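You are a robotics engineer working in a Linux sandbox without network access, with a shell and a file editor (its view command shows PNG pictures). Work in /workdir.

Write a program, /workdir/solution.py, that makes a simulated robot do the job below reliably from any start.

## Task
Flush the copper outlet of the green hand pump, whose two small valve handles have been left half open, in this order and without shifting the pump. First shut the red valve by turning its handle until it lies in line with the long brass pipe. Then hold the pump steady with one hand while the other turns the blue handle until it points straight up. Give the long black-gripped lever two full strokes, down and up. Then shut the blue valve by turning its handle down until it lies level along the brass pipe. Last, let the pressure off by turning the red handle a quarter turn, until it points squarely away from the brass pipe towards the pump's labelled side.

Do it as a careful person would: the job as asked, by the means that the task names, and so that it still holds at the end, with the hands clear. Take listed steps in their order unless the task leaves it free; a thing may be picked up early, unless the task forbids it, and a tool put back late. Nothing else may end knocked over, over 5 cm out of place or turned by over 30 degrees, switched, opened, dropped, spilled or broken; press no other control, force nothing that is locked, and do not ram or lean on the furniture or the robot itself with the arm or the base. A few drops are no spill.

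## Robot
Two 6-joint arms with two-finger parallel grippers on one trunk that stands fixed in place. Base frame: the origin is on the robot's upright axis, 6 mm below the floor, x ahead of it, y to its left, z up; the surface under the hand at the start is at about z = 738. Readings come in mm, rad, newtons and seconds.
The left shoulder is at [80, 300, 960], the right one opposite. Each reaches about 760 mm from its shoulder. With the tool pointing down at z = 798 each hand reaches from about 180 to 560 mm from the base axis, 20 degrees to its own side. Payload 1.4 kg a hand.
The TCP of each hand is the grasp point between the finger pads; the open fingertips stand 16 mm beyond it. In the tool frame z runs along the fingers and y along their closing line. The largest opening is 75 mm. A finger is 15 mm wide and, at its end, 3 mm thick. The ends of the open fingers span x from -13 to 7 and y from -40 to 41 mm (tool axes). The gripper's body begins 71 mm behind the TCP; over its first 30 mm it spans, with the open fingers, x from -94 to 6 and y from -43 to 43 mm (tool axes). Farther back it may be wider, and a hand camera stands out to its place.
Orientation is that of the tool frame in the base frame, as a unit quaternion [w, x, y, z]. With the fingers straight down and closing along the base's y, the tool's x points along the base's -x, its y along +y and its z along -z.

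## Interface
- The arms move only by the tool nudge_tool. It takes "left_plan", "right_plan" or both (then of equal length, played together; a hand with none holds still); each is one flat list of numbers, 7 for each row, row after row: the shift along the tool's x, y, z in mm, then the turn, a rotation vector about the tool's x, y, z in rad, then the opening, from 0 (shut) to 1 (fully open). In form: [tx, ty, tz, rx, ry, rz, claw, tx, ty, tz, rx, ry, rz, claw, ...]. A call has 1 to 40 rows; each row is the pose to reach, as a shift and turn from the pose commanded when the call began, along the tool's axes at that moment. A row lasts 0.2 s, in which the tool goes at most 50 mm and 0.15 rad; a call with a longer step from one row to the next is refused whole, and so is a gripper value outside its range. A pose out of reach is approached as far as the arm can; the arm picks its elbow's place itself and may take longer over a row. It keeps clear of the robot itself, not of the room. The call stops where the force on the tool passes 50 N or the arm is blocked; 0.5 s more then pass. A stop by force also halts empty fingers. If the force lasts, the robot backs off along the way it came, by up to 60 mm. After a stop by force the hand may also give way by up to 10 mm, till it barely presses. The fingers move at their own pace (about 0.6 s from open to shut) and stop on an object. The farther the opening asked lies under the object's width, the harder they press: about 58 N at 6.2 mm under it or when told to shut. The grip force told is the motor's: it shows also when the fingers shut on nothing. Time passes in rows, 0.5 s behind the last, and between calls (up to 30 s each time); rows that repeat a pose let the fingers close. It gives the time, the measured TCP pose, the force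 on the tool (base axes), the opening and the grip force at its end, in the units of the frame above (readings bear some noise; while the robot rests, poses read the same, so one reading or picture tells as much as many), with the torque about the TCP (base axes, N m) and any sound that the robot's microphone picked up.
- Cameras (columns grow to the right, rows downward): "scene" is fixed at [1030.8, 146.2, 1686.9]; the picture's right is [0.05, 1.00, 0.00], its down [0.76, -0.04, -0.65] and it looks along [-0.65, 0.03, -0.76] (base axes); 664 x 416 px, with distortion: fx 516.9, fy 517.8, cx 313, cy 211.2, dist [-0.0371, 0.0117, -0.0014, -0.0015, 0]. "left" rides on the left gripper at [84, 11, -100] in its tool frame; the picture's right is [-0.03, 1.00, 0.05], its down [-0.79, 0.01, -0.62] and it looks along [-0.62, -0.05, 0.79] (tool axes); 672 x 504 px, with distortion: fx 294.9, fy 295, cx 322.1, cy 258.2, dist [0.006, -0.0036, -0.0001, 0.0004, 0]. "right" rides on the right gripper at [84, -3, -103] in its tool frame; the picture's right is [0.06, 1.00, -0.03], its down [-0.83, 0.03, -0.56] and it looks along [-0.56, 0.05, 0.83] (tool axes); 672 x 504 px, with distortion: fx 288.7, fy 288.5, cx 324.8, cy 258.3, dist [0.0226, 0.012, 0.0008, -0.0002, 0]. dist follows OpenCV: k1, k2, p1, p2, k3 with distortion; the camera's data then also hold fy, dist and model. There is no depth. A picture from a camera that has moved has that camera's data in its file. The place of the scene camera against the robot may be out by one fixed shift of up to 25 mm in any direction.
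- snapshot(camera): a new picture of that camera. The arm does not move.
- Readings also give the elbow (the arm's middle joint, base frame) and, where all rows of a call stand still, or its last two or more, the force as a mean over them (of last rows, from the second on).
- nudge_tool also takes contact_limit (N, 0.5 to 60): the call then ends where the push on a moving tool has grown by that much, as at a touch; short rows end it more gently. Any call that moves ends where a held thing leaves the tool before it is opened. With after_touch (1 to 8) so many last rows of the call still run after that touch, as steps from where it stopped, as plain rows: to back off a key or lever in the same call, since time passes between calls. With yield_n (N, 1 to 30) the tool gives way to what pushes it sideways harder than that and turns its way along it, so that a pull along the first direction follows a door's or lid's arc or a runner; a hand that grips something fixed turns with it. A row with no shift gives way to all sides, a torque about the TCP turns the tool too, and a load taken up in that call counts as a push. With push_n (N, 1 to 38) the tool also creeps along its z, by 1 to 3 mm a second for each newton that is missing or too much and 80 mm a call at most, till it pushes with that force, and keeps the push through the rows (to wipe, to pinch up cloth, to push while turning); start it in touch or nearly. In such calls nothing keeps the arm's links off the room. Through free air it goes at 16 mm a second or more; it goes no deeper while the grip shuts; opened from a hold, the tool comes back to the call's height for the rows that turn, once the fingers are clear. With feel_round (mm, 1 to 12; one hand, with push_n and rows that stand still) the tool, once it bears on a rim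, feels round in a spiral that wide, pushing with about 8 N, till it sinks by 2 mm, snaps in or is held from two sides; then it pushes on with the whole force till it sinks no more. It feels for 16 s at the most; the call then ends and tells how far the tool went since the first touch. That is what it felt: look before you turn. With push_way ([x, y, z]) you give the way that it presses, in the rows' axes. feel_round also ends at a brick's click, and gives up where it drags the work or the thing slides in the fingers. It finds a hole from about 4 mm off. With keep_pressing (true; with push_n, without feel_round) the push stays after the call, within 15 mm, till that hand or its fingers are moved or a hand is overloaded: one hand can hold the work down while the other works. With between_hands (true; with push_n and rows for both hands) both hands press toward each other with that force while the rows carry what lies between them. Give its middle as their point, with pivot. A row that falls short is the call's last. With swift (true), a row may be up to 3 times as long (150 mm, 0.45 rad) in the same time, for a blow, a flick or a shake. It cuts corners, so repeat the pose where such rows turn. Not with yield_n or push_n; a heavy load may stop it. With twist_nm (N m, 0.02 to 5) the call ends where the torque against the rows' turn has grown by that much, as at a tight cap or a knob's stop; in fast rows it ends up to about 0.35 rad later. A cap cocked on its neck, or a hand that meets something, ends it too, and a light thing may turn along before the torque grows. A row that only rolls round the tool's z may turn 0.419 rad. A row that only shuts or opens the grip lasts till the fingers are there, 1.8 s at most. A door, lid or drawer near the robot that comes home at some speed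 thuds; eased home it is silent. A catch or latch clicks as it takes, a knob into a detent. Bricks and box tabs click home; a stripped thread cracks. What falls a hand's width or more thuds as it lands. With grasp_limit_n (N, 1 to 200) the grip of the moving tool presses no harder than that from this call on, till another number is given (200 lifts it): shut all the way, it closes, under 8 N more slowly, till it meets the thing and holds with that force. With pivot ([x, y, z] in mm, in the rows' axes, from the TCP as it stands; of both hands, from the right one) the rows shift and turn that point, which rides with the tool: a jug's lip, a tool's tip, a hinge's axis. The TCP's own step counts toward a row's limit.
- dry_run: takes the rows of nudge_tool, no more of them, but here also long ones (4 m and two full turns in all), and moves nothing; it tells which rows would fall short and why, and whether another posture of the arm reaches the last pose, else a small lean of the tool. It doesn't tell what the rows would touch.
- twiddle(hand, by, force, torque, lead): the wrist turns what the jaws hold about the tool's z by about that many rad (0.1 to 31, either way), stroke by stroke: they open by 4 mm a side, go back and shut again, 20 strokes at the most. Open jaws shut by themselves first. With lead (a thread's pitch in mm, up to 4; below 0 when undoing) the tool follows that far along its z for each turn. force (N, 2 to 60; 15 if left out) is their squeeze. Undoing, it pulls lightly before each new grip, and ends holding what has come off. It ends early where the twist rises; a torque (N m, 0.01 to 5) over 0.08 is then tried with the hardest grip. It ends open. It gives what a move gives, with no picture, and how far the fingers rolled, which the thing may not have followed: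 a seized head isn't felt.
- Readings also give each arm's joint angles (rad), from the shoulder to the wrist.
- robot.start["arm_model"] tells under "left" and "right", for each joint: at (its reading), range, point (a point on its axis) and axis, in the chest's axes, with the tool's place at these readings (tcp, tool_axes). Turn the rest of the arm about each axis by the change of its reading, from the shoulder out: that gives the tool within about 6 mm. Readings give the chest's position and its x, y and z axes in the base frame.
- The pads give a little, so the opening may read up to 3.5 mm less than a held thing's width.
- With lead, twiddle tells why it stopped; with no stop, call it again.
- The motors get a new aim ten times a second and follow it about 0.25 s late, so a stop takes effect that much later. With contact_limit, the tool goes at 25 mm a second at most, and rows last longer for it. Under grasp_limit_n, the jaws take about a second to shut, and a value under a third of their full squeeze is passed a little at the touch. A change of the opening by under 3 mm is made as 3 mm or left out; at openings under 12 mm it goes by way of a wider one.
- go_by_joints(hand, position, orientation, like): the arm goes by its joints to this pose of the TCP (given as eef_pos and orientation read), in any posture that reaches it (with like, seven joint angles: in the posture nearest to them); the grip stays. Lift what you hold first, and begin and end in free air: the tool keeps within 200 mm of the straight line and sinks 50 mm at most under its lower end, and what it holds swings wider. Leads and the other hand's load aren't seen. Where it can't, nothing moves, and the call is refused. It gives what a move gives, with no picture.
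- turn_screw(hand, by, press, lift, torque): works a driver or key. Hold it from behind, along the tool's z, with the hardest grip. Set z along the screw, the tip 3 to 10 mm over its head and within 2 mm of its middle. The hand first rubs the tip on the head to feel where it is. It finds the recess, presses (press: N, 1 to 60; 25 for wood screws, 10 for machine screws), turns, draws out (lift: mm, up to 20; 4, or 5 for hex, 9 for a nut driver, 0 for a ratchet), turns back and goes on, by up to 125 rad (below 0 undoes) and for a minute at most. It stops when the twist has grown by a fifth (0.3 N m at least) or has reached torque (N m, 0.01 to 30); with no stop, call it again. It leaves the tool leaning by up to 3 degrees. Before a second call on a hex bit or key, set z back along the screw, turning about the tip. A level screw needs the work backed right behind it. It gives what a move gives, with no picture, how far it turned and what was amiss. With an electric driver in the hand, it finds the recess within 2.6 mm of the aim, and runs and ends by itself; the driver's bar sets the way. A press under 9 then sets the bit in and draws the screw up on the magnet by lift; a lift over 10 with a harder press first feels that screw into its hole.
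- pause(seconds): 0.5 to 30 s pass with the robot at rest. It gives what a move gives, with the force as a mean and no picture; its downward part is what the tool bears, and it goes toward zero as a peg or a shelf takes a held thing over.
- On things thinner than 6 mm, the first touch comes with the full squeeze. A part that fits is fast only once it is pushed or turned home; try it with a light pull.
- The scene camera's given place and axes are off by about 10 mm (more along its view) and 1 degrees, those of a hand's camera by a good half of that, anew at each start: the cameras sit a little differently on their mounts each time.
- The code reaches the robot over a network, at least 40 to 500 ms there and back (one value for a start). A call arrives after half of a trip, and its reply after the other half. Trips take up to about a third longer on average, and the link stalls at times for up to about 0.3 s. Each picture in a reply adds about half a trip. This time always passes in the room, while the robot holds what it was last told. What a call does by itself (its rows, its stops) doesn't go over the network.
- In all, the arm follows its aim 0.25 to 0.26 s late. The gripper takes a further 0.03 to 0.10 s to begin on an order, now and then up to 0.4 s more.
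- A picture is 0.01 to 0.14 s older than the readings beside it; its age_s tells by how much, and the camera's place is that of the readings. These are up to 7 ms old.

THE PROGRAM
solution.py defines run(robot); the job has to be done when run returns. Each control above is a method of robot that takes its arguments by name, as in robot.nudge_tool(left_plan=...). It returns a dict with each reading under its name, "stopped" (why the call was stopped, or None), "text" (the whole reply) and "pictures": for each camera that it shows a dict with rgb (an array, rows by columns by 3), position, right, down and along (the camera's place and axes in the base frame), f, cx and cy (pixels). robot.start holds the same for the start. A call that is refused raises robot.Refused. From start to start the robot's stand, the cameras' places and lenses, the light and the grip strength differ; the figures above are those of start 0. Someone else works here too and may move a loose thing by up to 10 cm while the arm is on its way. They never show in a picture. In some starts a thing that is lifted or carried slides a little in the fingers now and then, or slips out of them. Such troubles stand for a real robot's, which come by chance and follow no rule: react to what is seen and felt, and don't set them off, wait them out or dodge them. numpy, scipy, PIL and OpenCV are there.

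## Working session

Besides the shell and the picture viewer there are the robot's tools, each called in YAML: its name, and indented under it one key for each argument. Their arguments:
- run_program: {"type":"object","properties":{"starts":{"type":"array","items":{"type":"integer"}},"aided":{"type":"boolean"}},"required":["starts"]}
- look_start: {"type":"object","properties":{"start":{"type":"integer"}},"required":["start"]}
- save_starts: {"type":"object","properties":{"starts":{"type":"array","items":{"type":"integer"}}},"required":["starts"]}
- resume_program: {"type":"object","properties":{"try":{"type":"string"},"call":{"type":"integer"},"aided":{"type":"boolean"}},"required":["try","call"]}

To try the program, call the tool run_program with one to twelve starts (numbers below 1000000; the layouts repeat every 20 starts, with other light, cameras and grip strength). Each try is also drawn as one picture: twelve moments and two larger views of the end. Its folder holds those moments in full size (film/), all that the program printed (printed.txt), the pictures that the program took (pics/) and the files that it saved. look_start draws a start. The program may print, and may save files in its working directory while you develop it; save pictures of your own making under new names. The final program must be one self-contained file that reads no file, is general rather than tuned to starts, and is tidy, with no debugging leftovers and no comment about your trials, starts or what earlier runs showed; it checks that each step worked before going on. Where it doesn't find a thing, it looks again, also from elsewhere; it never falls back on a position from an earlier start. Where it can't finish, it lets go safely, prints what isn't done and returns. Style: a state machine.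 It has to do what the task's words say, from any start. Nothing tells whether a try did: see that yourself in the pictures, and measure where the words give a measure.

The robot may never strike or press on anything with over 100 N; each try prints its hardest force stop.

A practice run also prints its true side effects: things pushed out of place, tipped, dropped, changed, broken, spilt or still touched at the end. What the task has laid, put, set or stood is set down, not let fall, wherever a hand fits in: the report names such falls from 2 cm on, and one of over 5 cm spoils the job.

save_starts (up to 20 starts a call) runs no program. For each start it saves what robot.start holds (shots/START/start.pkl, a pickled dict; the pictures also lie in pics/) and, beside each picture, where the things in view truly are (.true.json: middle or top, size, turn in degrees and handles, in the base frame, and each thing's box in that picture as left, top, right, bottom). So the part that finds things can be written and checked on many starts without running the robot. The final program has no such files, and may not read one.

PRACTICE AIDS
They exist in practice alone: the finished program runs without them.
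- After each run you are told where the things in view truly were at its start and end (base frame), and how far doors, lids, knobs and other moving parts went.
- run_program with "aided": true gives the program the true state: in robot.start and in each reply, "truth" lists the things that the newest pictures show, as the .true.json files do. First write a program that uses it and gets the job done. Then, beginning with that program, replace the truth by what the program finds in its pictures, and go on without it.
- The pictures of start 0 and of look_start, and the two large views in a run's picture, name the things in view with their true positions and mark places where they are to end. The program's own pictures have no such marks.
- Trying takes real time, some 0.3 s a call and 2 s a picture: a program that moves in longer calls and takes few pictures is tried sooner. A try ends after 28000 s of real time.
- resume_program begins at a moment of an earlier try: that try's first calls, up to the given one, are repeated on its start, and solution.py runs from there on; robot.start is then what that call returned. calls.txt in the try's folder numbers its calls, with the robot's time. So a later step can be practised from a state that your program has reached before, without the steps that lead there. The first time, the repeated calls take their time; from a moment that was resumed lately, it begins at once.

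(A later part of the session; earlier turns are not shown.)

View /workdir/dev/regrip_62070.png

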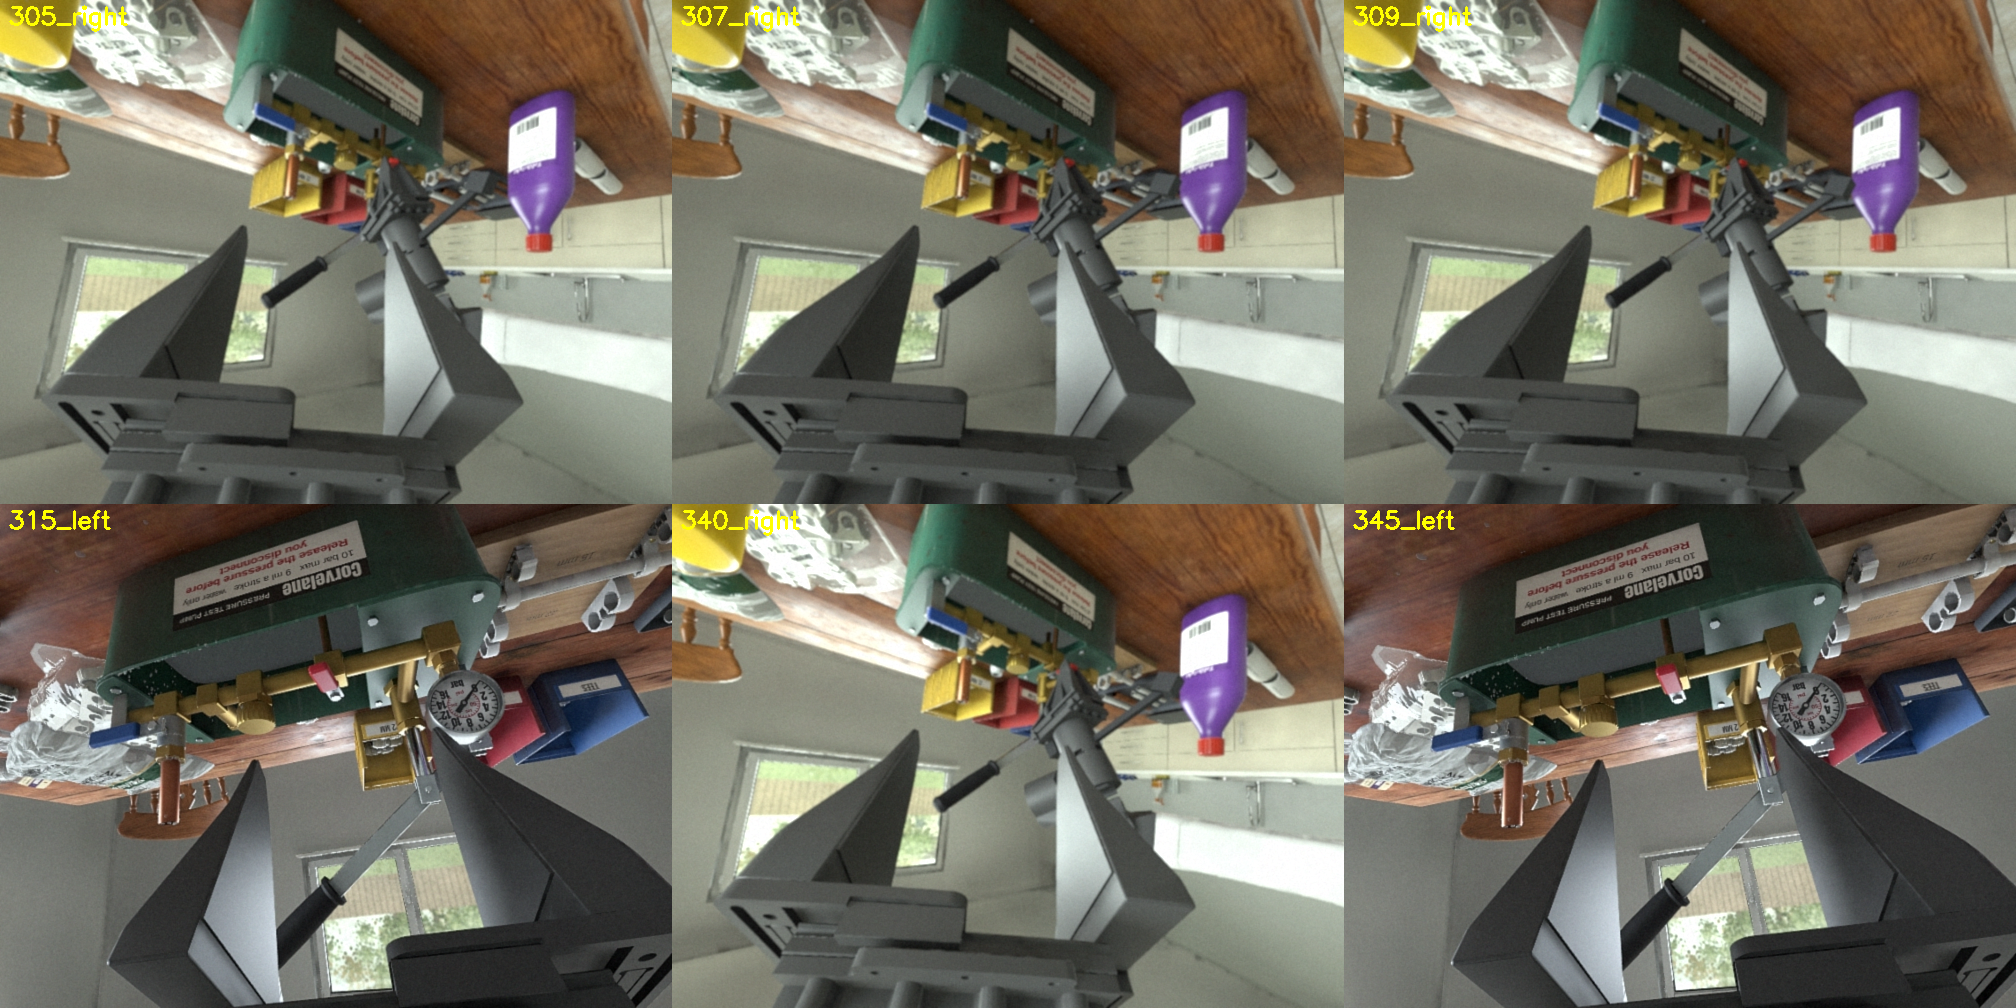

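```bash
cd /workdir && for d in runs/041* runs/043*; do cmp -s $d/solution.py solution.py && s=same || s=DIFF; echo $d $s joints=$(grep -c go_by_joints $d/calls.txt) calls=$(wc -l < $d/calls.txt) "$(tr '\n' '|' < $d/printed.txt | cut -c1-60)"; done
```

```text
runs/041_start51860 same joints=7 calls=261 Done: the outlet is flushed, the blue valve is shut and the 
runs/041_start52881 same joints=7 calls=270 Done: the outlet is flushed, the blue valve is shut and the 
runs/041_start53902 same joints=7 calls=255 Done: the outlet is flushed, the blue valve is shut and the 
runs/041_start54923 same joints=7 calls=252 Done: the outlet is flushed, the blue valve is shut and the 
runs/041_start55944 same joints=7 calls=269 Done: the outlet is flushed, the blue valve is shut and the 
runs/041_start56965 same joints=7 calls=261 Done: the outlet is flushed, the blue valve is shut and the 
runs/041_start57986 same joints=7 calls=283 Done: the outlet is flushed, the blue valve is shut and the 
runs/041_start59007 same joints=7 calls=264 Done: the outlet is flushed, the blue valve is shut and the 
runs/041_start60028 same joints=7 calls=285 Done: the outlet is flushed, the blue valve is shut and the 
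runs/041_start61049 same joints=7 calls=266 Done: the outlet is flushed, the blue valve is shut and the 
runs/043_start62070 same joints=8 calls=305 Done: the outlet is flushed, the blue valve is shut and the 
runs/043_start63091 same joints=7 calls=269 Done: the outlet is flushed, the blue valve is shut and the 
runs/043_start64112 same joints=7 calls=283 Done: the outlet is flushed, the blue valve is shut and the 
runs/043_start65133 same joints=7 calls=248 Done: the outlet is flushed, the blue valve is shut and the 
runs/043_start66154 same joints=7 calls=261 Done: the outlet is flushed, the blue valve is shut and the 
runs/043_start67175 same joints=7 calls=251 Done: the outlet is flushed, the blue valve is shut and the 
runs/043_start68196 same joints=7 calls=265 Done: the outlet is flushed, the blue valve is shut and the 
runs/043_start69217 same joints=7 calls=270 Done: the outlet is flushed, the blue valve is shut and the 
runs/043_start70238 same joints=7 calls=257 Done: the outlet is flushed, the blue valve is shut and the 
runs/043_start71259 same joints=7 calls=257 Done: the outlet is flushed, the blue valve is shut and the 
```

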